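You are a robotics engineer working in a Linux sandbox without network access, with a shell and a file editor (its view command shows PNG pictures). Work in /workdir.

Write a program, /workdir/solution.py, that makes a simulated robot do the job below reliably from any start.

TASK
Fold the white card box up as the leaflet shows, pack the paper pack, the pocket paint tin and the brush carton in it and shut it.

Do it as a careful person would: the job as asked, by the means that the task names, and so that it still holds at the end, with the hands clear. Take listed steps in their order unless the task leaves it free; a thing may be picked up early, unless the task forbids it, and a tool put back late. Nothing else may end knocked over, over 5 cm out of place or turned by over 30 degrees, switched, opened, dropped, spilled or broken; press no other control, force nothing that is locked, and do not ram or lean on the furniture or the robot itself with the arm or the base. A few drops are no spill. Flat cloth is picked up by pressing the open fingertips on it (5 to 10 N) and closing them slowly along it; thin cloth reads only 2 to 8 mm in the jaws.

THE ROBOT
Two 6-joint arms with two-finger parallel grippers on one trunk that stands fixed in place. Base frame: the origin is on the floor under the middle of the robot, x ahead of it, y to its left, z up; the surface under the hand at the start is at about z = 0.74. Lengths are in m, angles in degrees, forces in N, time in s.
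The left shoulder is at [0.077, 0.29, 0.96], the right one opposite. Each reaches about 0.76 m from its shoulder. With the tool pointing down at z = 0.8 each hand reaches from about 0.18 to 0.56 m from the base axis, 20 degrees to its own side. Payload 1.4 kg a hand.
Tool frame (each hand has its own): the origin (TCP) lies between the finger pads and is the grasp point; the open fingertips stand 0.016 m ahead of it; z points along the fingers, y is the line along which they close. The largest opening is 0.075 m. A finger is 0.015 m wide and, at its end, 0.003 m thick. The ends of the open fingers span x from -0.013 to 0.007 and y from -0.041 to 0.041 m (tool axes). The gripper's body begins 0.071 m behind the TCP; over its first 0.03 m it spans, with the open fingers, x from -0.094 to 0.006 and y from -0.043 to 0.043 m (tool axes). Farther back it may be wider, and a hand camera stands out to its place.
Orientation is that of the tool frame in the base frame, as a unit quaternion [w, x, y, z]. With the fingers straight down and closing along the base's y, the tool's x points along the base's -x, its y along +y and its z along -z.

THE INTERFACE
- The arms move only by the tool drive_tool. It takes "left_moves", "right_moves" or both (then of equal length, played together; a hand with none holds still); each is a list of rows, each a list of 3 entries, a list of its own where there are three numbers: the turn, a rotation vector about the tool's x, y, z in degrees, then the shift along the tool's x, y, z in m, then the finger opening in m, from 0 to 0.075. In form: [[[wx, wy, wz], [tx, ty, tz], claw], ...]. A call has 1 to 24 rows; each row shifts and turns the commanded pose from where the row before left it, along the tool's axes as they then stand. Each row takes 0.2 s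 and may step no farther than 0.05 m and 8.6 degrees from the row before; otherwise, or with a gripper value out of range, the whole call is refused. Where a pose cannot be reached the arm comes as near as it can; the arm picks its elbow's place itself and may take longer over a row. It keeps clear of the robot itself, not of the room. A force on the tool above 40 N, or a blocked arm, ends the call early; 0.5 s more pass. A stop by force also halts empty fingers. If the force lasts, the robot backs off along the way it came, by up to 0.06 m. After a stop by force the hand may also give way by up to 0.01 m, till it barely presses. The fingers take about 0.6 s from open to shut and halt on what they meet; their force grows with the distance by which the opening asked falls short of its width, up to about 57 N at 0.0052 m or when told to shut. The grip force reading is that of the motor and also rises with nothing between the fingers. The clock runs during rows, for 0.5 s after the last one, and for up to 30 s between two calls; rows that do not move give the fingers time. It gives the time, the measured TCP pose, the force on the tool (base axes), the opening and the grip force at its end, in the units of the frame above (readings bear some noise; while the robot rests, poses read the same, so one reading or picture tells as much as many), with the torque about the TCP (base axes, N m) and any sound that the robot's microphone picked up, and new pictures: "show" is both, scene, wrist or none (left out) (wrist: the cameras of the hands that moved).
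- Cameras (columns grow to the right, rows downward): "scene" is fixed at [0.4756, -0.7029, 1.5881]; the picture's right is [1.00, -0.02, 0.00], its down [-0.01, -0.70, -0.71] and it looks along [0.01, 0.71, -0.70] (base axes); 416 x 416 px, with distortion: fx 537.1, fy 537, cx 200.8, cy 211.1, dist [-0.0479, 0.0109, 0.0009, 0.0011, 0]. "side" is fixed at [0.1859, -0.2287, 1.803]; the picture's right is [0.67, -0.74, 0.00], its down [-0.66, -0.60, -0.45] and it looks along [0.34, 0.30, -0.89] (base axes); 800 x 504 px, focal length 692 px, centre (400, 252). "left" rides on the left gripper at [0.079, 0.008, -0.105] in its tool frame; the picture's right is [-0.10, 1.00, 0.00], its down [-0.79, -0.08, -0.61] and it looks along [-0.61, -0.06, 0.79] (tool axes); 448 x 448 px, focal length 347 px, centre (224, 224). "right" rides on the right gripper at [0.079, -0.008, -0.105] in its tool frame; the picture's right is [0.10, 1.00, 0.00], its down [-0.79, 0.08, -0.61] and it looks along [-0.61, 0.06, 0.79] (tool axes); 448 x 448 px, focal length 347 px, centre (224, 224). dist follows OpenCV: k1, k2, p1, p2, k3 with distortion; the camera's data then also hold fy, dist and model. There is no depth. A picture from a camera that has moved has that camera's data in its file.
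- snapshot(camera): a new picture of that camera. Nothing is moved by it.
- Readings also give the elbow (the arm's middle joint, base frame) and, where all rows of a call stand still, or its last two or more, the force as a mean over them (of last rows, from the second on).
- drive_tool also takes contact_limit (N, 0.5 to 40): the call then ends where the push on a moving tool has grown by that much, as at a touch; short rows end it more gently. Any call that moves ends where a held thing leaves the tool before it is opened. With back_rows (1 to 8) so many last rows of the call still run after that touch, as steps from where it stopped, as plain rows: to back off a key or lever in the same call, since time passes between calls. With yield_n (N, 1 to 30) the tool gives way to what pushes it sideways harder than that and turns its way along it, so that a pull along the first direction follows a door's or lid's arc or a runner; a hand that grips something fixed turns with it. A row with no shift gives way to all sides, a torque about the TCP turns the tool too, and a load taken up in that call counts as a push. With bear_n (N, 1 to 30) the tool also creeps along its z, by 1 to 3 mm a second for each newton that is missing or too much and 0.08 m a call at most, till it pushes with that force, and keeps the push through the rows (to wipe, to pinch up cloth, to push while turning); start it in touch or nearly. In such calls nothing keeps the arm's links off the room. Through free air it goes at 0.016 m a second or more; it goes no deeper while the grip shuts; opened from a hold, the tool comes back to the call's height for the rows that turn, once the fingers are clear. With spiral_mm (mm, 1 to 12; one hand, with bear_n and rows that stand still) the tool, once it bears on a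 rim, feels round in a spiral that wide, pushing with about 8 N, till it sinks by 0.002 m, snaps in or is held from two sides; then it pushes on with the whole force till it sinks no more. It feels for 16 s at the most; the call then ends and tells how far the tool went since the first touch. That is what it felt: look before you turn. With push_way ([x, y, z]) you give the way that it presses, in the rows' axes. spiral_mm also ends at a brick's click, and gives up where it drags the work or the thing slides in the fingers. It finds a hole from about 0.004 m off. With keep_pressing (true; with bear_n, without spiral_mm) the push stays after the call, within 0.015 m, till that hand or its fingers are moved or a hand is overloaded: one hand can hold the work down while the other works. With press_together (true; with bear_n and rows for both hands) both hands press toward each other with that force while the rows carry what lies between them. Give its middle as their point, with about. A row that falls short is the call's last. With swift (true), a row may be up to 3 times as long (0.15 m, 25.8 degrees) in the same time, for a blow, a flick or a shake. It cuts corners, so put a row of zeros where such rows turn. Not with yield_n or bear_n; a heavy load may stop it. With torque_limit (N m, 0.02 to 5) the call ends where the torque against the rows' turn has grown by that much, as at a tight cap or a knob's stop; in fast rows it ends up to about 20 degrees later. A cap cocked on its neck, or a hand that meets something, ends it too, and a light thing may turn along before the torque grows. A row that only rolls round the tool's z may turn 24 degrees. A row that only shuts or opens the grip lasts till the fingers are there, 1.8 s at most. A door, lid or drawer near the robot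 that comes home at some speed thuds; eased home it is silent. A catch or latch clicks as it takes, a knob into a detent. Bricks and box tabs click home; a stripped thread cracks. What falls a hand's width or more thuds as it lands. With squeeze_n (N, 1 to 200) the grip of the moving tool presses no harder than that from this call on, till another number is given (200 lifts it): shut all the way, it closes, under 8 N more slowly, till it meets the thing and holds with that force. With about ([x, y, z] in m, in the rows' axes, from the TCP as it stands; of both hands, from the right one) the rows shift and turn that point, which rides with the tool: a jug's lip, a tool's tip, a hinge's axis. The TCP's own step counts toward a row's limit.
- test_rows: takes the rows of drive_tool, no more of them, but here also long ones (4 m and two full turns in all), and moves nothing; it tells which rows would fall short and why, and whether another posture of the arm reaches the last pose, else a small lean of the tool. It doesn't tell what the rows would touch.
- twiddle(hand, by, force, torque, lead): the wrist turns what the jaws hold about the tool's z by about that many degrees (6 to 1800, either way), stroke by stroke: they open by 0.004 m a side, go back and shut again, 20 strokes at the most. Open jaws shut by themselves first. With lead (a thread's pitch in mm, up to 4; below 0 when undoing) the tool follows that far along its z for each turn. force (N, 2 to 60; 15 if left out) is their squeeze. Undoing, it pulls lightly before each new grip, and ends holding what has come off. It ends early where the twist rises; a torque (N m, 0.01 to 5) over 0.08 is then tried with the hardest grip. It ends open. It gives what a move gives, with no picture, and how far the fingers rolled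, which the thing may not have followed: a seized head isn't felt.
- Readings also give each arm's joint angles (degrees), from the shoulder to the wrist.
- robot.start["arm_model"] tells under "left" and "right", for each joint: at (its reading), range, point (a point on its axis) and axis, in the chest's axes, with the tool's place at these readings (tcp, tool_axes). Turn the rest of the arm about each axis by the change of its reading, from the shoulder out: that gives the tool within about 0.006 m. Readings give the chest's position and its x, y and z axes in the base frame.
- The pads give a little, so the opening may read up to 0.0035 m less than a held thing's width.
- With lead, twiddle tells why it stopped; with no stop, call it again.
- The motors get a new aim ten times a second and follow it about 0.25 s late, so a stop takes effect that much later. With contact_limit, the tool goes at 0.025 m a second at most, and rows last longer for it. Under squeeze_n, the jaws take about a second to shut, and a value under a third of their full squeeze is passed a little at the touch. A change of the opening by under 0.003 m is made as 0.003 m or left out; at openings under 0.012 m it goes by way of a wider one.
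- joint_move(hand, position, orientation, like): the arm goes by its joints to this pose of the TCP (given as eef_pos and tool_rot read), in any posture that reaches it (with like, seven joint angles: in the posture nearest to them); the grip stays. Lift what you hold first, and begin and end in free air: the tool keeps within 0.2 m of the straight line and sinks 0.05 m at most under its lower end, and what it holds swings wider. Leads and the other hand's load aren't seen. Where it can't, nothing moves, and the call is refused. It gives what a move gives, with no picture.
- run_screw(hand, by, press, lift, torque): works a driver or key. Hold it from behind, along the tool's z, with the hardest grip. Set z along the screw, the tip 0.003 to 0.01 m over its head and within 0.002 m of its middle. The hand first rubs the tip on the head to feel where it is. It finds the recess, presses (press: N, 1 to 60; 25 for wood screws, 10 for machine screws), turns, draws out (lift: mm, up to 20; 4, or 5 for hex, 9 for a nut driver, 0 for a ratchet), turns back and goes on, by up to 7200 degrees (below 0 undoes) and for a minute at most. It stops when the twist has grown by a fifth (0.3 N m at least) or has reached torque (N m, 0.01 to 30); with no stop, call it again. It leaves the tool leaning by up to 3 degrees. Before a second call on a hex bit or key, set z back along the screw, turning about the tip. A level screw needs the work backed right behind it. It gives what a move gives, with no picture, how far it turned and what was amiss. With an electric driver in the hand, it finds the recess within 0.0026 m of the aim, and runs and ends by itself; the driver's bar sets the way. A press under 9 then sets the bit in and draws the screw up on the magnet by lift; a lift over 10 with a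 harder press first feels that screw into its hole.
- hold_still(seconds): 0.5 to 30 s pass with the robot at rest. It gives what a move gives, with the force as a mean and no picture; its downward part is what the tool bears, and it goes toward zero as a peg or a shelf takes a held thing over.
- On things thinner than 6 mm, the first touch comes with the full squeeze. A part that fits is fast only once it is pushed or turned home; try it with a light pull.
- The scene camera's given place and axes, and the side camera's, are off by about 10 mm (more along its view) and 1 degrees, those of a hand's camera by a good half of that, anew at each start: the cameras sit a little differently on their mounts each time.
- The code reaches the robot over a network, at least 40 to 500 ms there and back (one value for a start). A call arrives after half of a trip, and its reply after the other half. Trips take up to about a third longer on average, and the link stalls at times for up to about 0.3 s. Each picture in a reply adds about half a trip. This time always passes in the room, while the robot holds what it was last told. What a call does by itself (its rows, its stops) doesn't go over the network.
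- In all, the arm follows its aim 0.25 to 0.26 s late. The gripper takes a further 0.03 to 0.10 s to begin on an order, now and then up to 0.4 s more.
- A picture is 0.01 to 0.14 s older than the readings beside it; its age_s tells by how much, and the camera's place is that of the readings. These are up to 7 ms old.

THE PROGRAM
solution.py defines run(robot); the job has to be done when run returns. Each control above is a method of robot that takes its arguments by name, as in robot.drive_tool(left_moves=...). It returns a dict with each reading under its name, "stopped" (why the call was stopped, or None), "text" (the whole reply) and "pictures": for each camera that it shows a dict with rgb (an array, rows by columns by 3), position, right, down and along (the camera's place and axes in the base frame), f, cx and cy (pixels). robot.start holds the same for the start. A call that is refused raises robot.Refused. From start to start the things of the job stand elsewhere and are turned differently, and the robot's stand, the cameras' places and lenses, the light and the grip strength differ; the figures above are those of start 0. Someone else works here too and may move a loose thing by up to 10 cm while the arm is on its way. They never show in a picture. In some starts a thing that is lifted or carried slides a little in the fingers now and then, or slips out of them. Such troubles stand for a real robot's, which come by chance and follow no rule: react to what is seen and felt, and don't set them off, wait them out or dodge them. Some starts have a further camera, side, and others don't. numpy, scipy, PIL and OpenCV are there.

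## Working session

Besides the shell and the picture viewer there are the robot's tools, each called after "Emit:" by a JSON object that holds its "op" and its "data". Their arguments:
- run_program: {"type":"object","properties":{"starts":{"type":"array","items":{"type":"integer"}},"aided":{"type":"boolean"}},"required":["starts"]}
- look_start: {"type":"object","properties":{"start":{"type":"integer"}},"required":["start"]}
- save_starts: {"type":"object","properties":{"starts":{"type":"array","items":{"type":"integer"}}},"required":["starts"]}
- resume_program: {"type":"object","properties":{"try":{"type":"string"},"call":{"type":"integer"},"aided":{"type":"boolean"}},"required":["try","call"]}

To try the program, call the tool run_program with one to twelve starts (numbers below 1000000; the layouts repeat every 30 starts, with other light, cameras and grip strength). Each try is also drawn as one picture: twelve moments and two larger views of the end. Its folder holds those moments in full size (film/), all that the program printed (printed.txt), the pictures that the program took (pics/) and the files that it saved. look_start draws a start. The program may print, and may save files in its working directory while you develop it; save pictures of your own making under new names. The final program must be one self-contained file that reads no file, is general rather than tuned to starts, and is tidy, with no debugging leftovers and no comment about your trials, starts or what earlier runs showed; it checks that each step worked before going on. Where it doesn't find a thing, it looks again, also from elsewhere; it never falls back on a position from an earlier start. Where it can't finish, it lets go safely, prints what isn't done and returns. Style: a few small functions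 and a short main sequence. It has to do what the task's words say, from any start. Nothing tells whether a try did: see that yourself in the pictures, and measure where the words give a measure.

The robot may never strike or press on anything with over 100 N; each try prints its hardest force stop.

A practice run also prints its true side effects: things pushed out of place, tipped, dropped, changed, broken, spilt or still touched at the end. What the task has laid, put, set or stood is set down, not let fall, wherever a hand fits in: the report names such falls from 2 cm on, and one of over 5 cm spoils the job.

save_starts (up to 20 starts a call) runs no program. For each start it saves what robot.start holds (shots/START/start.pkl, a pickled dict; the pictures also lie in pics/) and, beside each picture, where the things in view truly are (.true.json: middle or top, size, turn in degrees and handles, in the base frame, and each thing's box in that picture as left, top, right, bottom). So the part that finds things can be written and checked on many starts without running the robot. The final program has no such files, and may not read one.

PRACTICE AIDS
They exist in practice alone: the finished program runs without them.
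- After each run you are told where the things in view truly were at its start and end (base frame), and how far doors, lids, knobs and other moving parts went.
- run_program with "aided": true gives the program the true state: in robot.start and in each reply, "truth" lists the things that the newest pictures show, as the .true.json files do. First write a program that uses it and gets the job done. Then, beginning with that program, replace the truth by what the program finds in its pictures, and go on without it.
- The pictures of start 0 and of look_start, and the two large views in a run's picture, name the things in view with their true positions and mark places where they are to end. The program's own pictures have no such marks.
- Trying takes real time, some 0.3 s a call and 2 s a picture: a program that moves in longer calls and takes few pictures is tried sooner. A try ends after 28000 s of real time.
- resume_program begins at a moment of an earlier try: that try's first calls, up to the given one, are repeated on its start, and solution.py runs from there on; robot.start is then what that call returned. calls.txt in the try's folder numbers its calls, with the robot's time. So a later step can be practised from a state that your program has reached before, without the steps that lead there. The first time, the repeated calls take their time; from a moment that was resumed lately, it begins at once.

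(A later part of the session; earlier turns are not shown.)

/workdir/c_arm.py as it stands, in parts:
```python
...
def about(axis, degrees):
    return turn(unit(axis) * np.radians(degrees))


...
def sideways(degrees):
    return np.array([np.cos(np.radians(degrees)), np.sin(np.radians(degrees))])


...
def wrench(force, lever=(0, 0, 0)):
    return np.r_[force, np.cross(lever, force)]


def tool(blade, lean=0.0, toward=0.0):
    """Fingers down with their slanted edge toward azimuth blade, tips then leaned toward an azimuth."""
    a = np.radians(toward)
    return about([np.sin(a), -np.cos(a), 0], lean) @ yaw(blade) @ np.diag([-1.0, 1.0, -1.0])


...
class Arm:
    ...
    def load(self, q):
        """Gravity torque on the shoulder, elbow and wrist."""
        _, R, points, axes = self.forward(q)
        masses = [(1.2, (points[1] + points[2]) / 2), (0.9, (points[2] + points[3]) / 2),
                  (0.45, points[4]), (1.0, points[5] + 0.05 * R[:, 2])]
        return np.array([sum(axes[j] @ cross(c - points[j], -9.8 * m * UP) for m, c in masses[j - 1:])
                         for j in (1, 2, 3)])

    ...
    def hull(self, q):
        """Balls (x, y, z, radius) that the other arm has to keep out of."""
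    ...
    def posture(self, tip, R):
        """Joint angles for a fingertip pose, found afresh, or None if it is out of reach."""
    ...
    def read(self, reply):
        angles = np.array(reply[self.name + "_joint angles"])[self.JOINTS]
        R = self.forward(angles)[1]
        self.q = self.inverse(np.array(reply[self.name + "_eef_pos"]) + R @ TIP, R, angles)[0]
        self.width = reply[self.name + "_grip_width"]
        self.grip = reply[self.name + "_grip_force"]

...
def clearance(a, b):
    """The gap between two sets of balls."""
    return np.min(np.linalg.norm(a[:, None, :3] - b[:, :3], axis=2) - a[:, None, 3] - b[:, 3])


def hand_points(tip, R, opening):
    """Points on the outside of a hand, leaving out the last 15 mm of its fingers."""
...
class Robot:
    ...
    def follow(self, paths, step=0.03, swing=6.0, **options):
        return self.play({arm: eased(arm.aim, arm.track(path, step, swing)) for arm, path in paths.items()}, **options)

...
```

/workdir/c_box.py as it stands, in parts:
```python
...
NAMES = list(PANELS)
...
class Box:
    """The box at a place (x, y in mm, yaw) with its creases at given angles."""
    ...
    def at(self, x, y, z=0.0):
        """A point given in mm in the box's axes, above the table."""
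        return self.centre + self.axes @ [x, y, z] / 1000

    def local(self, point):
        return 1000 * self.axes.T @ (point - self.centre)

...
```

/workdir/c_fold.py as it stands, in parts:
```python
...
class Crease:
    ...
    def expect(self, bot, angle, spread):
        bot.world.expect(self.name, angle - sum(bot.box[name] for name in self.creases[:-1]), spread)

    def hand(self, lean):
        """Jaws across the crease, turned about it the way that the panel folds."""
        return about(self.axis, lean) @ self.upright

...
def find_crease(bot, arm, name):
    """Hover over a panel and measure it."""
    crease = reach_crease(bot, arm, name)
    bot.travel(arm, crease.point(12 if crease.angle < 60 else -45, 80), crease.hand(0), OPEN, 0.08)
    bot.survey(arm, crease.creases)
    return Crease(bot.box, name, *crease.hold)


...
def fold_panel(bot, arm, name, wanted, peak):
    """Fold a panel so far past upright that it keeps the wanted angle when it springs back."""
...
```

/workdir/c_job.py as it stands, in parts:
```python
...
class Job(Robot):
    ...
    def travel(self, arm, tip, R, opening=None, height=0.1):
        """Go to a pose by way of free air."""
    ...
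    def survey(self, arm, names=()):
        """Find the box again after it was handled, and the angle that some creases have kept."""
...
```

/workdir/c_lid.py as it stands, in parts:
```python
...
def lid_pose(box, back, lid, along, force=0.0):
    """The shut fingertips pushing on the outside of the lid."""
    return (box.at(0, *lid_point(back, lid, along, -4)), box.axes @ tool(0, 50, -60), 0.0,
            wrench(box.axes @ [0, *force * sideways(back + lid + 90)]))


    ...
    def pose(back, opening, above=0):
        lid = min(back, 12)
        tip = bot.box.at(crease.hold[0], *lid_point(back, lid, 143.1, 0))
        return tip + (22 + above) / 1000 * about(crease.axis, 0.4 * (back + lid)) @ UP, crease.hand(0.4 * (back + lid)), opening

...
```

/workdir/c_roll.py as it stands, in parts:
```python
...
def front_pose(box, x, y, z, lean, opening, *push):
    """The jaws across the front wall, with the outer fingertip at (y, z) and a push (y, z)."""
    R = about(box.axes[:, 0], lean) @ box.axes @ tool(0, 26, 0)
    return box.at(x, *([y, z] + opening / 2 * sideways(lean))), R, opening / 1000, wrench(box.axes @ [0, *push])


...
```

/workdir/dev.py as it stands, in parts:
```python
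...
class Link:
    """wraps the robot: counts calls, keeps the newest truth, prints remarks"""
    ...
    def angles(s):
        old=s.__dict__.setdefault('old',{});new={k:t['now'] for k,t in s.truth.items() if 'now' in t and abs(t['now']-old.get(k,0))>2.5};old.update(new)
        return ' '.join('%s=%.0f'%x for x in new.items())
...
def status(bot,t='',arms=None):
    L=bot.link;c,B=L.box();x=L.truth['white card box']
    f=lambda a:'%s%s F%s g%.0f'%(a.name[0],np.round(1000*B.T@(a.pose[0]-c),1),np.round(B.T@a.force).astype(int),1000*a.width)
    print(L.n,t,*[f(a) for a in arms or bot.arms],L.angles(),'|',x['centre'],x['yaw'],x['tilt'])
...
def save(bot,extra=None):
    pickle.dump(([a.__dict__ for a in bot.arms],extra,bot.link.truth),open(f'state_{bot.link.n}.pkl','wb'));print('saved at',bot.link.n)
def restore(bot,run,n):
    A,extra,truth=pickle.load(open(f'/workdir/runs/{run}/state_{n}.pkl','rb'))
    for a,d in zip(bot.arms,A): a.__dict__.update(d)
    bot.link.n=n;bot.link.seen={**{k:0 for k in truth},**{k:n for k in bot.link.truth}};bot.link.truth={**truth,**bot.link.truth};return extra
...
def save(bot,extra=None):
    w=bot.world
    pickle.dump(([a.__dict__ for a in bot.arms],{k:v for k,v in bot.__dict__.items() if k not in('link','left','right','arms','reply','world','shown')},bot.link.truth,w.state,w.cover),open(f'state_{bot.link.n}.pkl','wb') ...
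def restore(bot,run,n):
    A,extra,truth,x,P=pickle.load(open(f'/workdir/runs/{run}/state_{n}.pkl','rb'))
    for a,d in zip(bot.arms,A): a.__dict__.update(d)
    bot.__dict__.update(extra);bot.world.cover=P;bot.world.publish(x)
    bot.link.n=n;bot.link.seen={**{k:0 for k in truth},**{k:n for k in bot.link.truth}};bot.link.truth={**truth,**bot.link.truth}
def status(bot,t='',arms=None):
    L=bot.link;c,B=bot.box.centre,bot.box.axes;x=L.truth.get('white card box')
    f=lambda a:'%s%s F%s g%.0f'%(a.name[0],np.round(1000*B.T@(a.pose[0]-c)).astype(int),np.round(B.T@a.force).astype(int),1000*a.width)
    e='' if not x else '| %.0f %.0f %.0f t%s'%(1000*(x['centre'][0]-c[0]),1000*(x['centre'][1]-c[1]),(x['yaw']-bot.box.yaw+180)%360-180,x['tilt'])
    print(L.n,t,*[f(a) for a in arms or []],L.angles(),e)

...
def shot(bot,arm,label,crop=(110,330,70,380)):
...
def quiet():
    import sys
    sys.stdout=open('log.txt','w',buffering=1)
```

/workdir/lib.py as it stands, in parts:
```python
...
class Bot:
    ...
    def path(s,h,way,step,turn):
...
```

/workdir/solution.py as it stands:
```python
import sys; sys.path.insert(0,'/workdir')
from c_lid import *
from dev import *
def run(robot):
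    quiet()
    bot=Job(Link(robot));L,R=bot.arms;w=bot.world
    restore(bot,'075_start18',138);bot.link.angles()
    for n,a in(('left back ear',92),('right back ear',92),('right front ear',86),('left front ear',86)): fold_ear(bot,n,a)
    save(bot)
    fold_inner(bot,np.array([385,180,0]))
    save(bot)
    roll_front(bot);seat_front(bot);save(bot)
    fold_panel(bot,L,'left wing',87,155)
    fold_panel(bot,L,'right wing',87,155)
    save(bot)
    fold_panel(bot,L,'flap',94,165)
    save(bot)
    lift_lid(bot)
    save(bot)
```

```bash
cd /workdir && cat runs/076_start18/log.txt | cut -c1-150
```

```text
146 see at 393 202 -0 
148 ear l(-86,116,27)F(0,-0,-5)g2 L=90 | 15 -1 -1 t0
151 turned l(-72,33,28)F(0,0,0)g2 r(34,-111,-0)F(1,1,-20)g0 LB=161 | 15 -1 -1 t0
158 see LB 90/91 at 393 203 -0 
165 see at 397 206 0 
167 ear l(86,114,27)F(1,2,-5)g2 L=81 LB=91 R=90 | 13 -1 -1 t0
169 turned l(53,45,29)F(1,1,-1)g2 r(-49,-111,2)F(1,1,-22)g0 RB=130 | 13 -1 -1 t0
174 squeezed l(81,46,21)F(1,-1,-3)g15 r(-49,-111,2)F(1,1,-22)g0 R=82 RB=164 | 10 1 1 t0
181 see RB 88/94 at 393 208 2 [0.8 1.  0.  1. ]
188 see at 394 210 2 
190 ear l(87,-114,26)F(0,-1,-3)g2 R=90 RB=94 | 14 -0 -1 t0
192 turned l(52,-45,27)F(-0,-0,-5)g2 r(-45,-165,1)F(1,1,-22)g0 RF=130 | 14 -0 -1 t0
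197 squeezed l(81,-45,21)F(-0,-0,1)g18 r(-45,-165,1)F(1,2,-23)g0 RF=155 | 14 -0 -1 t0
204 see RF 90/89 at 393 211 2 
211 see at 393 212 2 
213 ear l(-86,-115,26)F(0,0,-4)g2 L=90 R=80 RF=89 | 16 -1 -0 t0
216 turned l(-67,-32,26)F(-0,-1,0)g2 r(34,-165,1)F(0,-0,-20)g0 LF=154 | 15 -1 -0 t0
223 see LF 89/88 at 392 212 2 
saved at 223
226 see top -0/0 inner 0/0 at 393 212 2 
  prise 69/68 gf8 lean 29 g63/49 gf6 [20.0, 24.6] guess 18
235 see top -1/4 inner 14/6 at 392 214 3 
  prise 69/68 gf9 lean 28 g60/46 gf6 [19.3, 33.3] guess 28
244 see top -2/4 inner 19/11 at 388 219 4 
  prise 67/67 gf10 lean 29 g57/43 gf8 [15.2, 44.8] guess 32
253 see top -1/5 inner 25/17 at 386 223 5 
256 pinched 16 gf6 l(-14,-136,39)F(0,-0,-2)g5 L=81 LF=87 front=3 top=17 inner=64 | 17 -2 0 t0
259 bent 130 l(-21,-108,27)F(0,0,0)g2 front=0 top=15 inner=116 | 13 4 0 t0
264 see top -1/7 inner 72/66 at 386 182 0 
saved at 264
272 see at 387 182 -0 
275 pinched r(-9,-133,28)F(0,0,-0)g2 top=9 inner=80 | 14 -1 0 t0
276 lifted r(-8,-117,66)F(-0,-0,7)g2 front=42 top=5 inner=43 | 14 -1 -1 t0
277 lowered r(-9,-131,41)F(1,1,-5)g40 front=19 inner=65 | 14 -1 -1 t0
saved at 277
278 behind r(-7,-121,33)F(0,2,1)g75  | 14 -1 -1 t0
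280 raised r(-26,-65,73)F(-1,7,0)g75 l(16,26,2)F(-0,-2,-22)g0 front=73 | 14 -1 -1 t0
saved at 281
284 miss 0 -4 r(-29,-67,71)F(-3,0,2)g60 front=81 | 14 -1 -1 t0
287 miss -1 1 r(-38,-70,60)F(-1,-1,2)g47  | 14 -1 -1 t0
290 miss 2 5 r(-40,-75,48)F(2,4,-7)g44 front=71 top=10 inner=94 | 13 -1 -1 t0
293 miss -3 1 r(-38,-73,44)F(4,2,-13)g45 LF=96 front=80 RF=100 | 13 -1 -1 t0
296 miss -6 -6 r(-38,-73,43)F(6,-0,-17)g42 L=84 LF=101 front=84 inner=96 R=85 RF=105 | 13 -1 -1 t0
299 miss 1 14 r(-37,-81,16)F(4,-3,-14)g37 L=90 LF=90 front=90 top=25 inner=134 R=90 RF=90 | 13 -1 -1 t0
302 miss 1 12 r(-34,-80,12)F(1,-7,-0)g28 top=35 inner=130 | 14 -3 0 t0
305 miss 2 -6 r(-31,-79,27)F(1,-1,-3)g16 top=32 | 14 -7 2 t0
307 clamped r(-34,-79,25)F(1,1,-7)g10 l(15,24,2)F(-0,-1,-20)g0 top=48 inner=127 | 14 -7 2 t0
  STOP 311 stopped in row 6 (right hand): the held thing left the tool; the commanded pose is now the measured one
312 on strip l(55,-78,53)F(1,-1,-9)g0 top=56 inner=121 | 16 -11 0 t0
  ! 314 heard: click, click
314 wiggle l(53,-75,45)F(-0,-0,-25)g0 r(-32,-79,22)F(0,1,-3)g16 top=82 inner=99 | 16 -11 -1 t0
315 wiggle l(41,-51,4)F(-2,0,-16)g0 r(-33,-77,22)F(0,1,-2)g20  | 17 -9 -1 t0
saved at 317
320 see LW 1/1 at 385 179 -0 
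  prise 64/68 gf15 lean 27 g57/44 gf10 [45.9] guess 20
329 see LW 19/19 at 385 179 -0 
  prise 63/68 gf16 lean 24 g54/39 gf7 [63.8] guess 35
338 see LW 29/29 at 385 179 0 
341 pinched 16 gf8 l(-79,210,28)F(-0,-0,-1)g4 back=-3 LW=84 | 18 -3 -1 t1
343 bent 130 l(-60,211,24)F(-3,0,-4)g2 LW=128 | 18 -3 -1 t1
348 see LW 72/73 at 385 177 -0 
352 crushed 25 gf0 l(-49,218,8)F(0,-1,-25)g23 LW=151 | 17 -1 -1 t0
358 see LW 87/87 at 385 177 -0 
362 see RW 1/0 at 385 177 -0 
  prise 71/68 gf15 lean 23 g63/50 gf8 [46.0] guess 18
371 see RW 18/19 at 385 177 -0 
  prise 69/68 gf9 lean 20 g57/43 gf7 [65.1] guess 30
380 see RW 29/30 at 385 177 -0 
383 pinched 16 gf16 l(82,216,27)F(0,1,-3)g2 LW=87 RW=89 | 16 -2 0 t0
385 bent 130 l(66,215,22)F(6,1,-6)g2 RW=130 | 17 -2 0 t0
390 see RW 74/74 at 387 177 -1 
394 crushed 21 gf0 l(35,209,-1)F(0,0,-24)g23 RW=160 | 17 -2 -1 t1
400 see RW 93/92 at 387 177 -1 [0.8 0.6 0.9 0.6]
saved at 400
403 see flap 1/1 at 387 177 -1 [1.  0.5 1.  0.6]
  prise 66/68 gf6 lean 25 g59/45 gf10 [44.2] guess 18
412 see flap 18/17 at 387 177 -1 [1.  0.5 0.9 0.6]
  prise 65/68 gf6 lean 23 g55/40 gf7 [61.1] guess 32
421 see flap 28/28 at 387 177 -1 [1.  0.6 0.9 0.6]
424 pinched 16 gf7 l(-23,268,28)F(0,-0,0)g3 flap=88 RW=92 | 17 -2 -0 t1
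426 bent 130 l(-24,253,22)F(0,1,-2)g3 flap=130 | 17 -2 -0 t1
431 see flap 73/74 at 387 176 -1 [0.9 0.5 0.9 0.5]
435 crushed 19 gf0 l(-26,237,6)F(-1,1,-27)g21 top=79 inner=101 flap=164 | 17 -1 0 t1
441 see flap 94/94 at 387 175 -1 [0.9 0.5 0.9 0.5]
saved at 441
444 see flap 94/94 at 387 175 -1 [0.9 0.5 0.9 0.5]
446 pinched l(-26,271,23)F(-1,1,-6)g2 flap=90 | 17 0 -0 t1
448 lifted l(-26,171,186)F(-0,-2,1)g2 lid=12 flap=56 | 16 0 -0 t2
449 let go l(-26,242,143)F(0,-2,4)g60 lid=-0 flap=78 | 17 1 -0 t1
saved at 449
```

```bash
cd /workdir && ls runs/076_start18/ | grep -v see_ | head -30; ls runs/076_start18/film; cat runs/071_start18/log.txt | cut -c1-150 | head -40
```

```text
calls.txt
film
film.png
log.txt
pics
printed.txt
shots.png
solution.py
state_223.pkl
state_264.pkl
state_277.pkl
state_281.pkl
state_317.pkl
state_400.pkl
state_441.pkl
state_449.pkl
00_227s.png
01_254s.png
02_283s.png
03_336s.png
04_376s.png
05_423s.png
06_470s.png
07_529s.png
08_588s.png
09_693s.png
10_769s.png
11_849s.png
486 see flap 84/104 at 386 174 -2 [0.8 0.5 0.8 0.5]
488 pinched l(-27,267,23)F(-0,-0,-3)g2 flap=88 | 18 -3 -0 t0
490 lifted l(-25,162,176)F(-1,-2,9)g2 lid=55 flap=40 | 19 -1 -1 t2
491 let go l(-28,243,142)F(1,-2,7)g60 lid=23 flap=70 | 19 0 -0 t1
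saved at 494
495 under l(-4,244,25)F(2,-1,-1)g0  | 19 0 -0 t0
497 (25, 8, 120) l(-2,227,82)F(1,-2,-1)g0 lid=34 | 19 0 -0 t1
498 (45, 12, 115) l(-2,182,127)F(1,-2,-1)g0 lid=50 | 19 0 -0 t1
499 (65, 13, 105) l(-1,128,146)F(2,-3,-3)g0 lid=74 | 19 0 -0 t1
500 (80, 14, 95) l(2,89,146)F(2,-4,-4)g0 lid=91 RB=83 | 19 0 -0 t1
501 (90, 20, 90, 2) l(13,75,139)F(4,-13,-9)g0 LB=92 RB=92 | 23 -9 -2 t1
saved at 502
503 brace r(-47,-91,17)F(0,1,3)g27 l(1,52,140)F(0,-3,-2)g0 LB=79 back=10 lid=84 | 21 -37 -11 t22
saved at 503
504 (90, 35, 90, 2) l(11,37,134)F(3,-8,-8)g0 back=14 lid=91 RB=86 | 26 -42 -15 t21
505 (90, 45, 90, 2) l(21,31,132)F(4,-12,-13)g0 LB=88 RB=90 | 30 -47 -19 t20
  STOP 506 stopped in row 4 (right hand): the held thing left the tool; the commanded pose is now the measured one
507 (90, 55, 90, 2) l(39,26,125)F(-2,-8,-8)g0 LB=81 RB=87 | 37 -57 -26 t24
508 (90, 65, 95, 2) l(54,21,119)F(0,-11,-13)g0 LB=86 RB=90 | 37 -57 -26 t24
saved at 509
510 off r(-52,-158,28)F(-2,-2,13)g27 l(9,3,91)F(-1,-4,-3)g0 LB=79 RB=82 | 17 -108 -14 t11
511 (90, 75, 100, 2) l(10,-6,79)F(2,-7,-7)g0  | 14 -117 -16 t9
512 (90, 83, 110, 2) l(14,-14,67)F(2,-9,-8)g0  | 11 -127 -18 t7
513 (90, 90, 115, 3) l(21,-12,52)F(2,-11,-10)g0 back=7 lid=95 | 12 -128 -18 t6
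514 (90, 92, 115, 8) l(13,-5,32)F(-1,-8,-9)g0 back=-11 lid=109 RW=87 | 9 -125 -15 t5
515 (90, 92, 115, 15) l(-9,6,8)F(-2,-7,-9)g0 back=-18 lid=102 RB=76 | 4 -120 -10 t4
saved at 516
  STOP 518 stopped in row 4 (right hand): the held thing left the tool; the commanded pose is now the measured one
519 (90, 85, 115) l(17,-22,66)F(-1,-5,-1)g0 back=-1 lid=68 | 11 -136 -20 t22
520 (90, 75, 115) l(6,-27,84)F(-2,0,2)g0 lid=59 | 7 -137 -17 t28
521 (90, 60, 115) l(-3,-22,109)F(-2,4,5)g0  | 5 -130 -13 t33
522 (90, 40, 115) l(-1,5,139)F(-2,3,3)g0  | 6 -126 -13 t25
```

View /workdir/runs/076_start18/film.png

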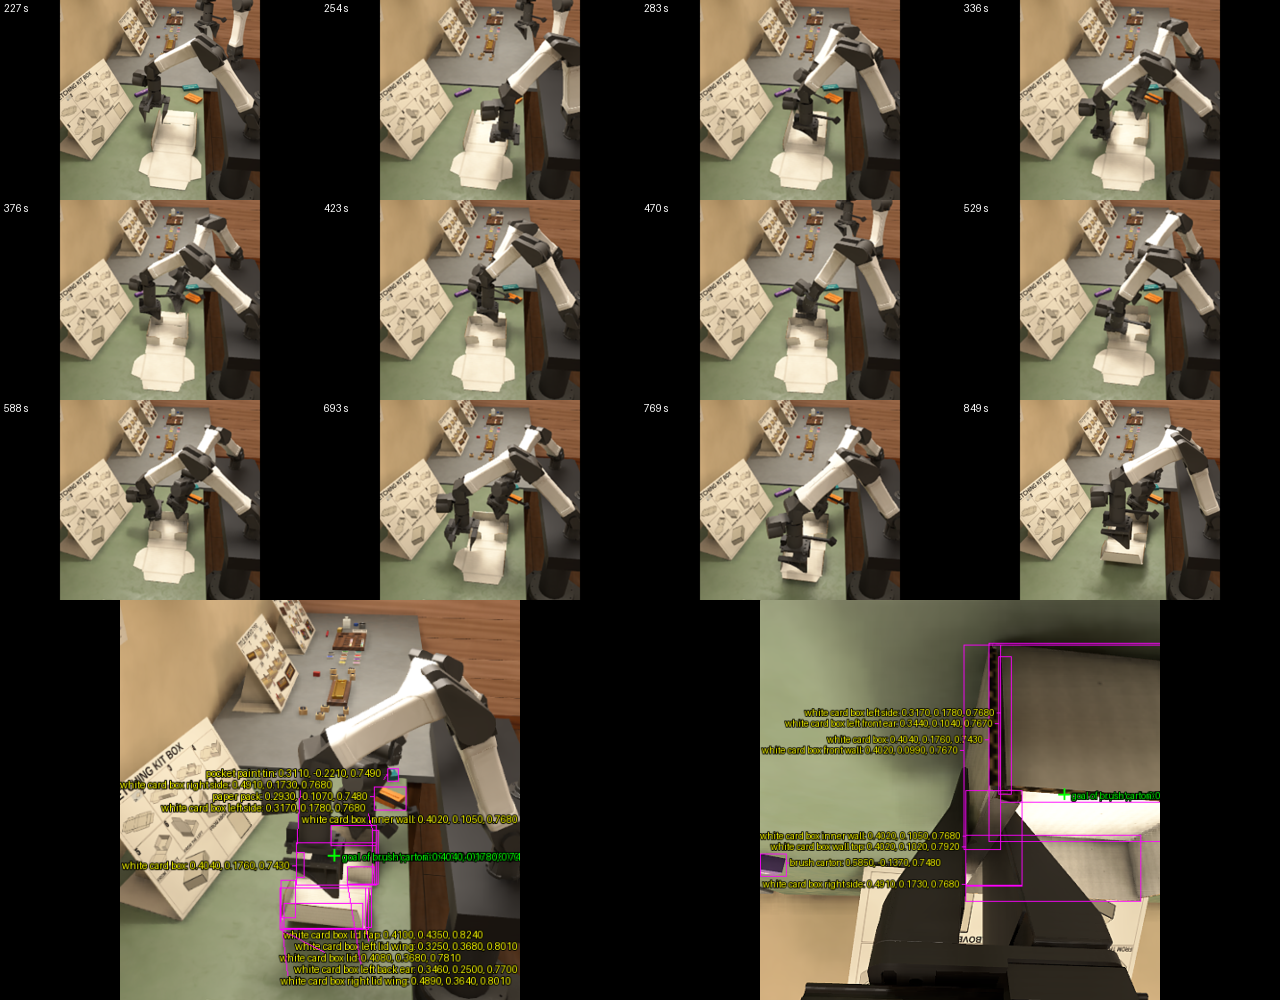

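```bash
cd /workdir && cat runs/071_start18/solution.py | sed -n 4,40p
```

```text
def run(robot):
    quiet()
    bot=Job(Link(robot));left,right=bot.arms;w=bot.world
    restore(bot,'070_start18',483);bot.link.angles()
    w.expect('flap',103,2)
    lift_lid(bot)
    box=bot.box
    tip,R=lid_pose(box,10,0,190)[:2]
    bot.travel(left,tip,R,0.0,0.15); save(bot)
    bot.follow({left:[lid_pose(box,10,0,120)]},step=0.015); status(bot,'under',[left]); shot(bot,'side','scoop')
    for k in [(25,8,120),(45,12,115),(65,13,105),(80,14,95),(90,20,90,2)]:
        bot.follow({left:[lid_pose(box,*k)]},step=0.012); status(bot,str(k),[left])
    shot(bot,'side','up'); save(bot)
    y=box.local(right.pose[0])[1]-5
    bot.follow({right:[front_pose(box,-35,y,24,2,24,0,0),front_pose(box,-35,y,30,45,26,1,-2)]},step=0.01); status(bot,'brace',[right,left]); save(bot)
    for k in [(90,35,90,2),(90,45,90,2),(90,55,90,2),(90,65,95,2)]:
        bot.follow({left:[lid_pose(box,*k)]},step=0.008); status(bot,str(k),[left])
    shot(bot,'side','in'); save(bot)
    bot.follow({right:[front_pose(box,-35,y,45,45,26,0,0),front_pose(box,-35,y-50,60,45,26,0,0)]},step=0.01); status(bot,'off',[right,left])
    for k in [(90,75,100,2),(90,83,110,2),(90,90,115,3),(90,92,115,8),(90,92,115,15)]:
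        bot.follow({left:[lid_pose(box,*k)]},step=0.008); status(bot,str(k),[left])
    shot(bot,'side','shut'); save(bot)
    bot.link.hold_still(seconds=5)
    for k in [(90,85,115),(90,75,115),(90,60,115),(90,40,115)]:
        bot.follow({left:[lid_pose(box,*k)]},step=0.008); status(bot,str(k),[left])
```

```bash
cd /workdir && cat >> dev.py <<'E'
def lid_state(bot):
    """true back and lid angles from the panels' middles"""
    L=bot.link
    for c in ('side',): L.snapshot(camera=c)
    x=L.truth['white card box'];c,B=L.box()
    out=[]
    for k in('back','lid','flap','LW','RW'):
        if k in L.truth: out.append('%s%s %.0f %s'%(k,'' if L.seen[k]>=L.n-1 else '?',L.truth[k]['now'],np.round(1000*B.T@(np.array(L.truth[k]['centre'])-c))[1:].astype(int) if k in('back','lid','flap') else ''))
    print('     ',*out)
E
cat > solution.py <<'E'
import sys; sys.path.insert(0,'/workdir')
from c_lid import *
from dev import *
def run(robot):
    quiet()
    bot=Job(Link(robot));left,right=bot.arms;w=bot.world
    restore(bot,'076_start18',449);bot.link.angles()
    box=bot.box
    tip,R=lid_pose(box,10,0,190)[:2]
    bot.travel(left,tip,R,0.0,0.15); lid_state(bot); save(bot)
    bot.follow({left:[lid_pose(box,10,0,120)]},step=0.015); status(bot,'under',[left])
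    for k in [(25,8,120),(45,12,115),(65,13,105),(80,14,95),(90,20,90,2)]:
        bot.follow({left:[lid_pose(box,*k)]},step=0.012); status(bot,str(k),[left]); lid_state(bot)
    shot(bot,right,'up',None); save(bot)
    y=box.local(right.pose[0])[1]-5
    bot.follow({right:[front_pose(box,-35,y,24,2,24,0,0),front_pose(box,-35,y,30,45,26,1,-2)]},step=0.01); status(bot,'brace',[right,left]); shot(bot,right,'brace',None);save(bot)
    for k in [(90,35,90,2),(90,45,90,2),(90,55,90,2),(90,65,95,2)]:
        bot.follow({left:[lid_pose(box,*k)]},step=0.008); status(bot,str(k),[left,right]); lid_state(bot)
    shot(bot,right,'in',None); save(bot)
    bot.follow({right:[front_pose(box,-35,y,45,45,26,0,0),front_pose(box,-35,y-50,60,45,26,0,0)]},step=0.01); status(bot,'off',[right,left])
    for k in [(90,75,100,2),(90,83,110,2),(90,90,115,3),(90,92,115,8),(90,92,115,15)]:
        bot.follow({left:[lid_pose(box,*k)]},step=0.008); status(bot,str(k),[left]); shot(bot,right,str(k),None); lid_state(bot)
    save(bot)
    bot.link.hold_still(seconds=5)
    for k in [(90,85,115),(90,75,115),(90,60,115),(90,40,115)]:
        bot.follow({left:[lid_pose(box,*k)]},step=0.008); status(bot,str(k),[left]); lid_state(bot)
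E
```

```text
(no output)
```

Emit:
{"op": "resume_program", "data": {"try": "076_start18", "call": 449, "aided": true}}

```text
start 18: the program ran to its end; ended at 906 s after 53 calls; force stops 0; side effects: kit box front is still touched; kit box back is still touched; picture: runs/077_start18/film.png
truly, at the start (base frame, m): white card box middle [0.425, 0.082, 0.741], turned 0.0 degrees; paper pack middle [0.293, -0.107, 0.748], turned 147.0 degrees; white card box inside top [0.425, 0.083, 0.743], turned 0.0 degrees; pocket paint tin middle [0.311, -0.221, 0.749], turned -162.0 degrees; brush carton middle [0.585, -0.137, 0.748], turned -134.0 degrees; white card box left side middle [0.313, 0.081, 0.741], turned to 0.0 degrees (shut 90.0, open 0.0); white card box left back ear middle [0.313, 0.182, 0.741], turned to 0.0 degrees (shut 90.0, open 0.0); white card box left front ear middle [0.313, -0.021, 0.741], turned to -0.0 degrees (shut 90.0, open 0.0); white card box back wall middle [0.424, 0.183, 0.741], turned to -0.0 degrees (shut 90.0, open 0.0); white card box front wall middle [0.425, -0.02, 0.741], turned to -0.0 degrees (shut 90.0, open 0.0); white card box wall top middle [0.425, -0.049, 0.741], turned to -0.0 degrees (shut 90.0, open 0.0); white card box left lid wing middle [0.323, 0.283, 0.741], turned to 0.0 degrees (shut 90.0, open 0.0); white card box inner wall middle [0.425, -0.077, 0.741], turned to -0.0 degrees (shut 90.0, open 0.0); white card box lid middle [0.424, 0.28, 0.741], turned to 0.0 degrees (shut 90.0, open 0.0); white card box right side middle [0.536, 0.082, 0.741], turned to 0.0 degrees (shut 90.0, open 0.0); white card box right back ear middle [0.536, 0.183, 0.741], turned to 0.0 degrees (shut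 90.0, open 0.0)
truly, at the end (base frame, m): white card box middle [0.414, 0.1, 0.793], turned -6.0 degrees; paper pack middle [0.293, -0.107, 0.748], turned 147.0 degrees; white card box inside top [0.415, 0.101, 0.795], turned -6.0 degrees; pocket paint tin middle [0.311, -0.221, 0.749], turned -162.0 degrees; brush carton middle [0.585, -0.137, 0.748], turned -134.0 degrees; white card box left front ear middle [0.347, 0.031, 0.788], turned to 89.6 degrees (shut 90.0, open 0.0); white card box back wall middle [0.432, 0.171, 0.855], turned to 48.3 degrees (shut 90.0, open 0.0); white card box inner wall middle [0.405, 0.027, 0.781], turned to 101.6 degrees (shut 90.0, open 0.0); white card box front wall middle [0.404, 0.022, 0.776], turned to 89.6 degrees (shut 90.0, open 0.0); white card box wall top middle [0.406, 0.012, 0.8], turned to 77.4 degrees (shut 90.0, open 0.0); white card box left back ear middle [0.371, 0.155, 0.86], turned to 91.5 degrees (shut 90.0, open 0.0); white card box lid middle [0.449, 0.187, 0.948], turned to 1.4 degrees (shut 90.0, open 0.0); white card box left side middle [0.331, 0.096, 0.828], turned to 88.8 degrees (shut 90.0, open 0.0); white card box left lid wing middle [0.366, 0.177, 0.968], turned to 87.0 degrees (shut 90.0, open 0.0); white card box right front ear middle [0.461, 0.019, 0.769], turned to 89.6 degrees (shut 90.0, open 0.0); white card box right back ear middle [0.487, 0.143, 0.841], turned to 93.0 degrees (shut 90.0, open 0.0)
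truly, parts that move: white card box left side turns from 90 (shut) to 0 (open) degrees: 0 at the start, 0 to 90.2 on the way, 88.8 at the end; white card box left back ear turns from 90 (shut) to 0 (open) degrees: 0 at the start, -0.5 to 160.6 on the way, 91.5 at the end; white card box left front ear turns from 90 (shut) to 0 (open) degrees: -0 at the start, -0.7 to 154.3 on the way, 89.6 at the end; white card box back wall turns from 90 (shut) to 0 (open) degrees: -0 at the start, -2.8 to 90.6 on the way, 48.3 at the end; white card box front wall turns from 90 (shut) to 0 (open) degrees: -0 at the start, -1.6 to 90.7 on the way, 89.6 at the end; white card box wall top turns from 90 (shut) to 0 (open) degrees: -0 at the start, -0.2 to 81.8 on the way, 77.4 at the end; white card box left lid wing turns from 90 (shut) to 0 (open) degrees: 0 at the start, 0 to 151.2 on the way, 87 at the end; white card box inner wall turns from 90 (shut) to 0 (open) degrees: -0 at the start, -0 to 133.5 on the way, 101.6 at the end
```

```bash
cd /workdir && cat runs/077_start18/log.txt | cut -c1-150
```

```text
      back? -2 [101   2] lid -0 [192  41] flap 78 [259  83] LW 87  RW? 92 
saved at 453
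454 under l(-2,246,26)F(2,-1,-1)g0  | 17 1 -0 t1
455 (25, 8, 120) l(-2,227,83)F(1,-2,1)g0 lid=3 | 17 1 -0 t1
      back? -2 [101   2] lid 3 [181  68] flap 78 [234 126] LW 87  RW 92 
457 (45, 12, 115) l(-0,183,127)F(1,-2,0)g0 lid=8 | 17 1 -0 t1
      back? -2 [101   2] lid 8 [155  98] flap 78 [184 171] LW 87  RW 92 
459 (65, 13, 105) l(-1,127,146)F(1,-2,-1)g0 back=62 | 17 1 -0 t2
      back 62 [88 29] lid 10 [118 120] flap 78 [120 198] LW 87  RW 92 
461 (80, 14, 95) l(-1,85,144)F(2,-2,-1)g0 back=79 | 17 1 -0 t1
      back 79 [80 30] lid 10 [ 84 126] flap 78 [ 63 202] LW 87  RW 92 
463 (90, 20, 90, 2) l(-3,49,136)F(2,-3,-2)g0 back=91 lid=16 | 17 1 -0 t2
      back 91 [75 31] lid 16 [ 52 124] flap 78 [  9 190] LW 87  RW 92 
saved at 465
466 brace r(-47,-80,19)F(-1,-3,5)g27 l(-3,47,136)F(1,-2,-1)g0 back=66 lid=4 | 19 -25 -10 t24
saved at 467
468 (90, 35, 90, 2) l(-4,27,125)F(2,-4,-3)g0 r(-47,-81,18)F(-1,-3,5)g27 back=77 | 21 -31 -14 t29
      back 77 [ 60 101] lid 3 [ 29 192] flap? 78 [ 39 190] LW 87  RW? 92 
470 (90, 45, 90, 2) l(-1,18,116)F(2,-5,-5)g0 r(-47,-81,17)F(-1,-3,4)g27 back=90 | 25 -33 -16 t27
      back 90 [56 93] lid 3 [  9 177] flap? 78 [ 39 190] LW 87  RW? 92 
472 (90, 55, 90, 2) l(12,11,109)F(1,-5,-5)g0 r(-49,-82,16)F(0,-0,1)g26  | 26 -41 -19 t34
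      back 91 [ 50 107] lid 3 [ -9 184] flap? 78 [ 45 190] LW 87  RW? 92 
474 (90, 65, 95, 2) l(25,9,100)F(0,-8,-7)g0 r(-50,-82,16)F(0,0,1)g26  | 33 -49 -27 t33
      back 91 [ 50 106] lid 3 [ -7 184] flap? 78 [ 45 190] LW 87  RW? 92 
saved at 476
477 off r(-43,-131,50)F(-3,-6,10)g26 l(4,1,86)F(-1,-3,-1)g0 back=51 | 24 -73 -7 t26
478 (90, 75, 100, 2) l(-3,-11,72)F(2,-4,-3)g0 back=54 | 25 -72 -6 t29
      back 54 [ 75 109] lid 2 [ 92 201] flap? 78 [ 81 190] LW? 87  RW? 92 
481 (90, 83, 110, 2) l(-6,-25,60)F(3,-5,-4)g0 back=62 | 26 -74 -5 t31
      back 62 [ 68 117] lid 2 [ 66 210] flap? 78 [ 83 190] LW? 87  RW? 92 
484 (90, 90, 115, 3) l(-9,-27,43)F(4,-7,-7)g0 back=72 | 27 -78 -5 t27
      back 72 [ 68 107] lid 2 [ 55 199] flap? 78 [ 86 190] LW? 87  RW? 92 
487 (90, 92, 115, 8) l(-22,-20,23)F(2,-6,-8)g0 back=76 | 22 -76 -3 t23
      back 76 [71 93] lid 2 [ 60 187] flap? 78 [ 85 190] LW? 87  RW? 92 
  STOP 490 stopped in row 2 (right hand): the held thing left the tool; the commanded pose is now the measured one
491 (90, 92, 115, 15) l(-40,-11,5)F(-1,-2,-5)g0 back=61 lid=1 | 15 -69 2 t23
      back 61 [78 93] lid 1 [ 93 186] flap? 78 [ 79 190] LW? 87  RW? 92 
saved at 493
495 (90, 85, 115) l(-3,-30,59)F(-0,-0,2)g0 back=51 | 26 -78 -2 t33
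      back 51 [ 70 120] lid 1 [ 84 213] flap? 78 [ 87 190] LW? 87  RW? 92 
497 (90, 75, 115) l(0,-31,81)F(-2,2,4)g0  | 28 -81 -2 t37
      back 50 [ 66 130] lid 1 [ 73 224] flap? 78 [ 90 190] LW? 87  RW? 92 
499 (90, 60, 115) l(-2,-20,108)F(-2,3,4)g0  | 29 -81 -3 t39
      back 49 [ 62 135] lid 1 [ 68 229] flap? 78 [ 90 190] LW 87  RW? 92 
501 (90, 40, 115) l(-1,6,138)F(-2,3,5)g0 back=48 | 27 -75 -5 t31
      back 48 [ 71 115] lid 1 [ 90 209] flap? 78 [ 83 190] LW 87  RW? 92 
```

```bash
cd /workdir && cat > c_lid.py <<'E'
from c_roll import *

# ---------------------------------------------------------------- the lid


def lid_point(angle, along, inward=0.0):
    """Place (y, z) of a point along the lid and inward of it, when the lid has swung up by an angle."""
    back = min(0.87 * angle, 90)
    return [76.5, 1.4] + 50 * sideways(back) + along * sideways(angle) + inward * sideways(angle + 90)


def lid_pose(box, angle, along, lean, opening, *push):
    """The rear fingertip on the outside of the lid, with the other one toward the flap, and a push (y, z)."""
    middle = lid_point(angle, along, -2) + opening / 2 * sideways(180 - lean)
    return (box.at(20, *middle), about(box.axes[:, 0], -lean) @ box.axes @ tool(0), opening / 1000,
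            wrench(box.axes @ [0, *push]))


def lift_lid(bot):
    """Draw the lid up by its flap, so that it stays clear of the table."""
    arm = bot.left
    crease = find_crease(bot, arm, "flap")

    def pose(angle, opening, above=0):
        lean = 0.75 * angle
        y, z = lid_point(angle, 143.1) + (22 + above) * sideways(90 + lean)
        return bot.box.at(crease.hold[0], y, z), crease.hand(lean), opening

    bot.follow({arm: [pose(0, 0.06, 55), pose(0, 0.06)]}, step=0.015)
    bot.follow({arm: [pose(0, 0.0)] * 4}); status(bot, 'pinched', [arm])
    bot.follow({arm: [pose(angle, 0.0) for angle in np.linspace(0, 48, 11)] + [()] * 5}, step=0.015); status(bot, 'lifted', [arm])
    bot.follow({arm: [pose(angle, 0.0) for angle in np.linspace(48, 14, 8)] + [pose(14, 0.06)] * 3 + [pose(14, 0.06, 50)]}, step=0.015)
    bot.world.expect("back", 15, 5); status(bot, 'let go', [arm])
E
cat > t_lid.py <<'E'
import pickle,sys
from c_lid import *
from dev import *
start=pickle.load(open('shots/18/start.pkl','rb'))
class Lk: pass
l=Lk();l.start=start;l.truth={};l.seen={}
bot=Job(l);L,R=bot.arms;w=bot.world
for place in ((387,175,0),(420,190,0)):
  box=Box(place,np.zeros(len(NAMES)))
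  H=R.hull(R.posture(*front_pose(box,-35,-76,22,2,0,0,-3)[:2]))
  for tilt in (0,15,30):
    out=[]
    for k in [(8,175,45,60),(8,123,45,60),(45,123,45,60),(90,123,40,40),(110,123,30,26),(118,123,23,26),(135,123,6,26),(160,123,0,22),(180,123,0,22)]:
        p,Q=lid_pose(box,*k,0,0)[:2];Q=about(box.axes[:,0],-k[2])@box.axes@tool(0,tilt,0)
        q=L.posture(p,Q);out.append('%d:%s'%(k[0],'--' if q is None else round(1000*clearance(L.hull(q),H))))
    print(place,tilt,*out)
E
python3 t_lid.py
```

```text
(387, 175, 0) 0 8:-- 8:206 45:-- 90:82 110:48 118:41 135:-9 160:-59 180:-43
(387, 175, 0) 15 8:224 8:218 45:191 90:82 110:48 118:40 135:-19 160:-44 180:-50
(387, 175, 0) 30 8:228 8:225 45:191 90:82 110:47 118:30 135:-25 160:-44 180:-82
(420, 190, 0) 0 8:-- 8:-- 45:-- 90:82 110:48 118:41 135:-8 160:-58 180:-43
(420, 190, 0) 15 8:233 8:225 45:191 90:82 110:48 118:40 135:-19 160:-43 180:-53
(420, 190, 0) 30 8:234 8:233 45:191 90:82 110:48 118:31 135:-24 160:-45 180:-84
```

```bash
cd /workdir && sed -i 's/box.axes @ tool(0), opening/box.axes @ tool(0, 15, 0), opening/' c_lid.py && cat > solution.py <<'E'
import sys; sys.path.insert(0,'/workdir')
from c_lid import *
from dev import *
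def run(robot):
    quiet()
    bot=Job(Link(robot));left,right=bot.arms;w=bot.world
    restore(bot,'076_start18',441);bot.link.angles()
    fold_panel(bot,left,'flap',99,172); save(bot)
    lift_lid(bot)
    box=bot.box
    tip,R,o=lid_pose(box,8,180,45,66,0,0)[:3]
    bot.travel(left,tip,R,o,0.15); lid_state(bot); save(bot)
    for k in [(10,128,45,66,0,0),(45,123,45,66,0,0),(90,123,40,50,-1.5,0),(105,123,30,40,-2,0),(115,123,25,28,-2,-1),(115,123,25,28,0,-5)]:
        bot.follow({left:[lid_pose(box,*k)]},step=0.012); status(bot,str(k),[left]); shot(bot,left,str(k),None)
    lid_state(bot); save(bot)
    y=box.local(right.pose[0])[1]-5
    bot.follow({right:[front_pose(box,-35,y-5,24,2,24,0,0),front_pose(box,-35,y-5,60,25,26,0,0),front_pose(box,-35,y-80,70,45,26,0,0)]},step=0.01); status(bot,'off',[right,left]); shot(bot,right,'off',None);save(bot)
    for k in [(125,123,15,26,0,-4),(135,123,6,26,0,-3),(150,123,0,24,0,-2.5),(160,123,0,22,0,-2),(170,123,0,21,0,-2),(180,123,0,20,0,-3),(180,123,0,20,0,-10),(180,123,0,20,0,-20)]:
        bot.follow({left:[lid_pose(box,*k)]},step=0.008); status(bot,str(k),[left]); lid_state(bot)
        if k[0]>140: shot(bot,right,str(k),None)
    save(bot)
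    bot.link.hold_still(seconds=5)
    for k in [(175,123,0,20,0,0),(165,123,0,20,0,0),(150,123,0,24,0,0),(130,123,6,26,0,0)]:
        bot.follow({left:[lid_pose(box,*k)]},step=0.008); status(bot,str(k),[left]); lid_state(bot)
E
```

```text
(no output)
```

Emit:
{"op": "resume_program", "data": {"try": "076_start18", "call": 441, "aided": true}}

```text
start 18: the program crashed; ended at 870 s after 22 calls; force stops 0; side effects: kit box front is still touched; kit box inner is still touched; picture: runs/078_start18/film.png
truly, at the start (base frame, m): white card box middle [0.425, 0.082, 0.741], turned 0.0 degrees; paper pack middle [0.293, -0.107, 0.748], turned 147.0 degrees; white card box inside top [0.425, 0.083, 0.743], turned 0.0 degrees; pocket paint tin middle [0.311, -0.221, 0.749], turned -162.0 degrees; brush carton middle [0.585, -0.137, 0.748], turned -134.0 degrees; white card box left side middle [0.313, 0.081, 0.741], turned to 0.0 degrees (shut 90.0, open 0.0); white card box left back ear middle [0.313, 0.182, 0.741], turned to 0.0 degrees (shut 90.0, open 0.0); white card box left front ear middle [0.313, -0.021, 0.741], turned to -0.0 degrees (shut 90.0, open 0.0); white card box back wall middle [0.424, 0.183, 0.741], turned to -0.0 degrees (shut 90.0, open 0.0); white card box front wall middle [0.425, -0.02, 0.741], turned to -0.0 degrees (shut 90.0, open 0.0); white card box wall top middle [0.425, -0.049, 0.741], turned to -0.0 degrees (shut 90.0, open 0.0); white card box left lid wing middle [0.323, 0.283, 0.741], turned to 0.0 degrees (shut 90.0, open 0.0); white card box inner wall middle [0.425, -0.077, 0.741], turned to -0.0 degrees (shut 90.0, open 0.0); white card box lid middle [0.424, 0.28, 0.741], turned to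 0.0 degrees (shut 90.0, open 0.0); white card box right side middle [0.536, 0.082, 0.741], turned to 0.0 degrees (shut 90.0, open 0.0); white card box right back ear middle [0.536, 0.183, 0.741], turned to 0.0 degrees (shut 90.0, open 0.0)
truly, at the end (base frame, m): white card box middle [0.404, 0.175, 0.743], turned -1.0 degrees; paper pack middle [0.293, -0.107, 0.748], turned 147.0 degrees; white card box inside top [0.404, 0.177, 0.744], turned -1.0 degrees; pocket paint tin middle [0.311, -0.221, 0.749], turned -162.0 degrees; brush carton middle [0.585, -0.137, 0.748], turned -134.0 degrees; white card box left front ear middle [0.344, 0.103, 0.767], turned to 89.6 degrees (shut 90.0, open 0.0); white card box inner wall middle [0.402, 0.105, 0.768], turned to 101.4 degrees (shut 90.0, open 0.0); white card box front wall middle [0.402, 0.098, 0.767], turned to 89.7 degrees (shut 90.0, open 0.0); white card box wall top middle [0.402, 0.101, 0.792], turned to 79.0 degrees (shut 90.0, open 0.0); white card box left side middle [0.317, 0.177, 0.768], turned to 88.8 degrees (shut 90.0, open 0.0); white card box lid flap middle [0.41, 0.437, 0.804], turned to 87.7 degrees (shut 90.0, open 0.0); white card box left lid wing middle [0.325, 0.372, 0.789], turned to 87.0 degrees (shut 90.0, open 0.0); white card box right side middle [0.491, 0.173, 0.768], turned to 88.8 degrees (shut 90.0, open 0.0); white card box lid middle [0.408, 0.371, 0.769], turned to -0.3 degrees (shut 90.0, open 0.0); white card box left back ear middle [0.347, 0.249, 0.77], turned to 90.4 degrees (shut 90.0, open 0.0); white card box right lid wing middle [0.49, 0.368, 0.789], turned to 92.1 degrees (shut 90.0, open 0.0)
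truly, parts that move: white card box left side turns from 90 (shut) to 0 (open) degrees: 0 at the start, 0 to 90.2 on the way, 88.8 at the end; white card box left back ear turns from 90 (shut) to 0 (open) degrees: 0 at the start, -0.5 to 160.6 on the way, 90.4 at the end; white card box left front ear turns from 90 (shut) to 0 (open) degrees: -0 at the start, -0.7 to 154.3 on the way, 89.6 at the end; white card box back wall turns from 90 (shut) to 0 (open) degrees: -0 at the start, -2.8 to 0.1 on the way, -2.4 at the end; white card box front wall turns from 90 (shut) to 0 (open) degrees: -0 at the start, -1.6 to 90.7 on the way, 89.7 at the end; white card box wall top turns from 90 (shut) to 0 (open) degrees: -0 at the start, -0.2 to 81.8 on the way, 79 at the end; white card box left lid wing turns from 90 (shut) to 0 (open) degrees: 0 at the start, 0 to 151.2 on the way, 87 at the end; white card box inner wall turns from 90 (shut) to 0 (open) degrees: -0 at the start, -0 to 133.5 on the way, 101.4 at the end
Traceback (most recent call last):
  File "solution.py", line 12, in run
    bot.travel(left,tip,R,o,0.15); lid_state(bot); save(bot)
    ~~~~~~~~~~^^^^^^^^^^^^^^^^^^^
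  File "/workdir/c_job.py", line 44, in travel
    raise Failed(f"the {arm.name} hand cannot get there")
c_arm.Failed: the left hand cannot get there
```

```bash
cd /workdir && cat runs/078_start18/log.txt | cut -c1-150
```

```text
444 see flap 94/94 at 387 176 -1 [0.9 0.5 0.9 0.5]
448 crushed 11 gf0 l(-27,237,4)F(-1,1,-30)g20 flap=170 | 17 -1 -0 t1
454 see flap 97/101 at 387 176 -1 [0.9 0.5 0.8 0.5]
saved at 454
457 see flap 95/101 at 387 176 -1 [0.8 0.5 0.9 0.5]
459 pinched l(-25,270,24)F(-1,0,-6)g2 flap=90 | 17 -1 -0 t1
461 lifted l(-23,199,160)F(-1,-1,0)g2 lid=12 flap=78 | 17 -1 -1 t2
462 let go l(-27,251,115)F(0,-2,5)g60 lid=-0 flap=88 | 17 -1 -0 t1
```

```bash
cd /workdir && python3 - <<'E'
s=open('c_lid.py').read()
s=s[:s.index('def lift_lid')]+'''def lift_lid(bot):
    """Draw the lid up by a wing, so that it stays clear of the table."""
    arm = bot.left

    def pose(angle, opening, above=0):
        R = about(bot.box.axes[:, 0], angle - 10) @ bot.box.axes @ tool(-90)
        return bot.box.at(82.1, *lid_point(angle, 105, 20 + above)), R, opening

    bot.travel(arm, *pose(0, 0.05, 60), 0.08)
    bot.survey(arm)
    bot.follow({arm: [pose(0, 0.04, 60), pose(0, 0.04)]}, step=0.015)
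    bot.follow({arm: [pose(0, 0.0)] * 4}); status(bot, 'pinched', [arm])
    bot.follow({arm: [pose(angle, 0.0) for angle in np.linspace(0, 55, 12)] + [()] * 5}, step=0.015); status(bot, 'lifted', [arm])
    bot.follow({arm: [pose(angle, 0.0) for angle in np.linspace(55, 17, 8)] + [pose(17, 0.04)] * 3 + [pose(17, 0.04, 50)]}, step=0.015)
    bot.world.expect("back", 17, 5); status(bot, 'let go', [arm])
'''
open('c_lid.py','w').write(s)
s=open('solution.py').read()
s=s.replace("'076_start18',441","'078_start18',454").replace("    fold_panel(bot,left,'flap',99,172); save(bot)\n","")
s=s.replace("lid_pose(box,8,180,45,66,0,0)","lid_pose(box,8,215,25,66,0,0)").replace("[(10,128,45,66,0,0),","[(8,200,45,66,0,0),(10,128,45,66,0,0),").replace("o,0.15)","o,0.125)")
open('solution.py','w').write(s)
E
cat > t_lid.py <<'E'
import pickle,sys
from c_lid import *
from dev import *
start=pickle.load(open('shots/18/start.pkl','rb'))
class Lk: pass
l=Lk();l.start=start;l.truth={};l.seen={}
bot=Job(l);L,R=bot.arms;w=bot.world
for place in ((387,175,0),(420,190,0)):
  box=Box(place,np.zeros(len(NAMES)))
  for k in [(8,215,25,66),(8,200,45,66),(10,128,45,66),(45,123,45,60),(70,123,43,60),(90,123,40,40)]:
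        p,Q=lid_pose(box,*k,0,0)[:2]
        print(k,np.round(box.local(p)),L.posture(p,Q),L.posture(np.r_[p[:2],TABLE+.125],Q) is not None, np.round(hand_points(p,Q,0.066).max(0),2))
  for a in (0,30,55):
        print(L.posture(box.at(82.1, *lid_point(a, 105, 20)),about(box.axes[:, 0], a - 10) @ box.axes @ tool(-90)))
print(L.low,L.high)
E
python3 t_lid.py
```

```text
(8, 215, 25, 66) [ 20. 309.  49.] [-37.4673  46.0613  83.4378  53.3039  61.2202 -34.8349] True [0.49 0.58 0.94]
(8, 200, 45, 66) [ 20. 301.  57.] [-41.9176  61.6679  62.1776  77.2623  47.0664 -44.0475] False [0.49 0.61 0.93]
(10, 128, 45, 66) [ 20. 229.  53.] [-34.5379  49.8553  85.7189  58.7171  44.8157 -34.2593] True [0.49 0.54 0.92]
(45, 123, 45, 60) [ 20. 182. 140.] [-28.9451  34.4996  90.5825  63.5776  43.7006 -26.4026] True [0.49 0.49 1.01]
(70, 123, 43, 60) [ 20. 123. 180.] [-20.1096  22.9293  97.2309  58.4943  44.961  -13.6063] True [0.49 0.43 1.05]
(90, 123, 40, 40) [ 20.  73. 186.] [-11.3603  16.6782 103.1506  50.0947  48.723   -2.0618] True [0.49 0.37 1.06]
[ -12.7911   44.1906   89.6608   48.3824   80.2516 -102.9733]
[  3.9494  38.0179  90.4152  53.003  109.9513 -85.7897]
[ 17.9513  48.3047  77.0034  71.8236 132.2743 -65.3746]
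(8, 215, 25, 66) [ 20. 309.  49.] [-36.4698  53.9263  68.7482  59.58    61.1762 -33.6974] True [0.52 0.6  0.94]
(8, 200, 45, 66) [ 20. 301.  57.] None False [0.52 0.62 0.93]
(10, 128, 45, 66) [ 20. 229.  53.] [-33.7357  57.1748  71.3407  64.9894  44.623  -33.1526] True [0.52 0.55 0.92]
(45, 123, 45, 60) [ 20. 182. 140.] [-28.5659  42.2895  77.4308  68.5465  43.6448 -25.8594] True [0.52 0.5  1.01]
(70, 123, 43, 60) [ 20. 123. 180.] [-20.4995  30.8234  85.4771  62.7445  44.9532 -14.1581] True [0.52 0.44 1.05]
(90, 123, 40, 40) [ 20.  73. 186.] [-12.577   24.4317  92.3996  54.1492  48.5212  -3.6608] True [0.52 0.39 1.06]
[ -13.7134   51.617    75.7709   55.004    80.2888 -103.9083]
[  1.7153  44.6516  78.8241  57.1484 109.9916 -88.1664]
[ 14.8881  54.0624  66.0515  74.2975 133.1074 -69.3856]
[-148.  -88.   22.  -88.    2. -118.] [173. 118. 175.  88. 178. 118.]
```

```bash
cd /workdir && sed -i 's/(8,215,25,66,0,0)/(8,205,25,66,0,0)/; s/8,215,25/8,205,25/; s/(8,200,45,66,0,0)/(7,190,32,66,0,0),(7,160,42,66,0,0)/' solution.py
```

```text
(no output)
```

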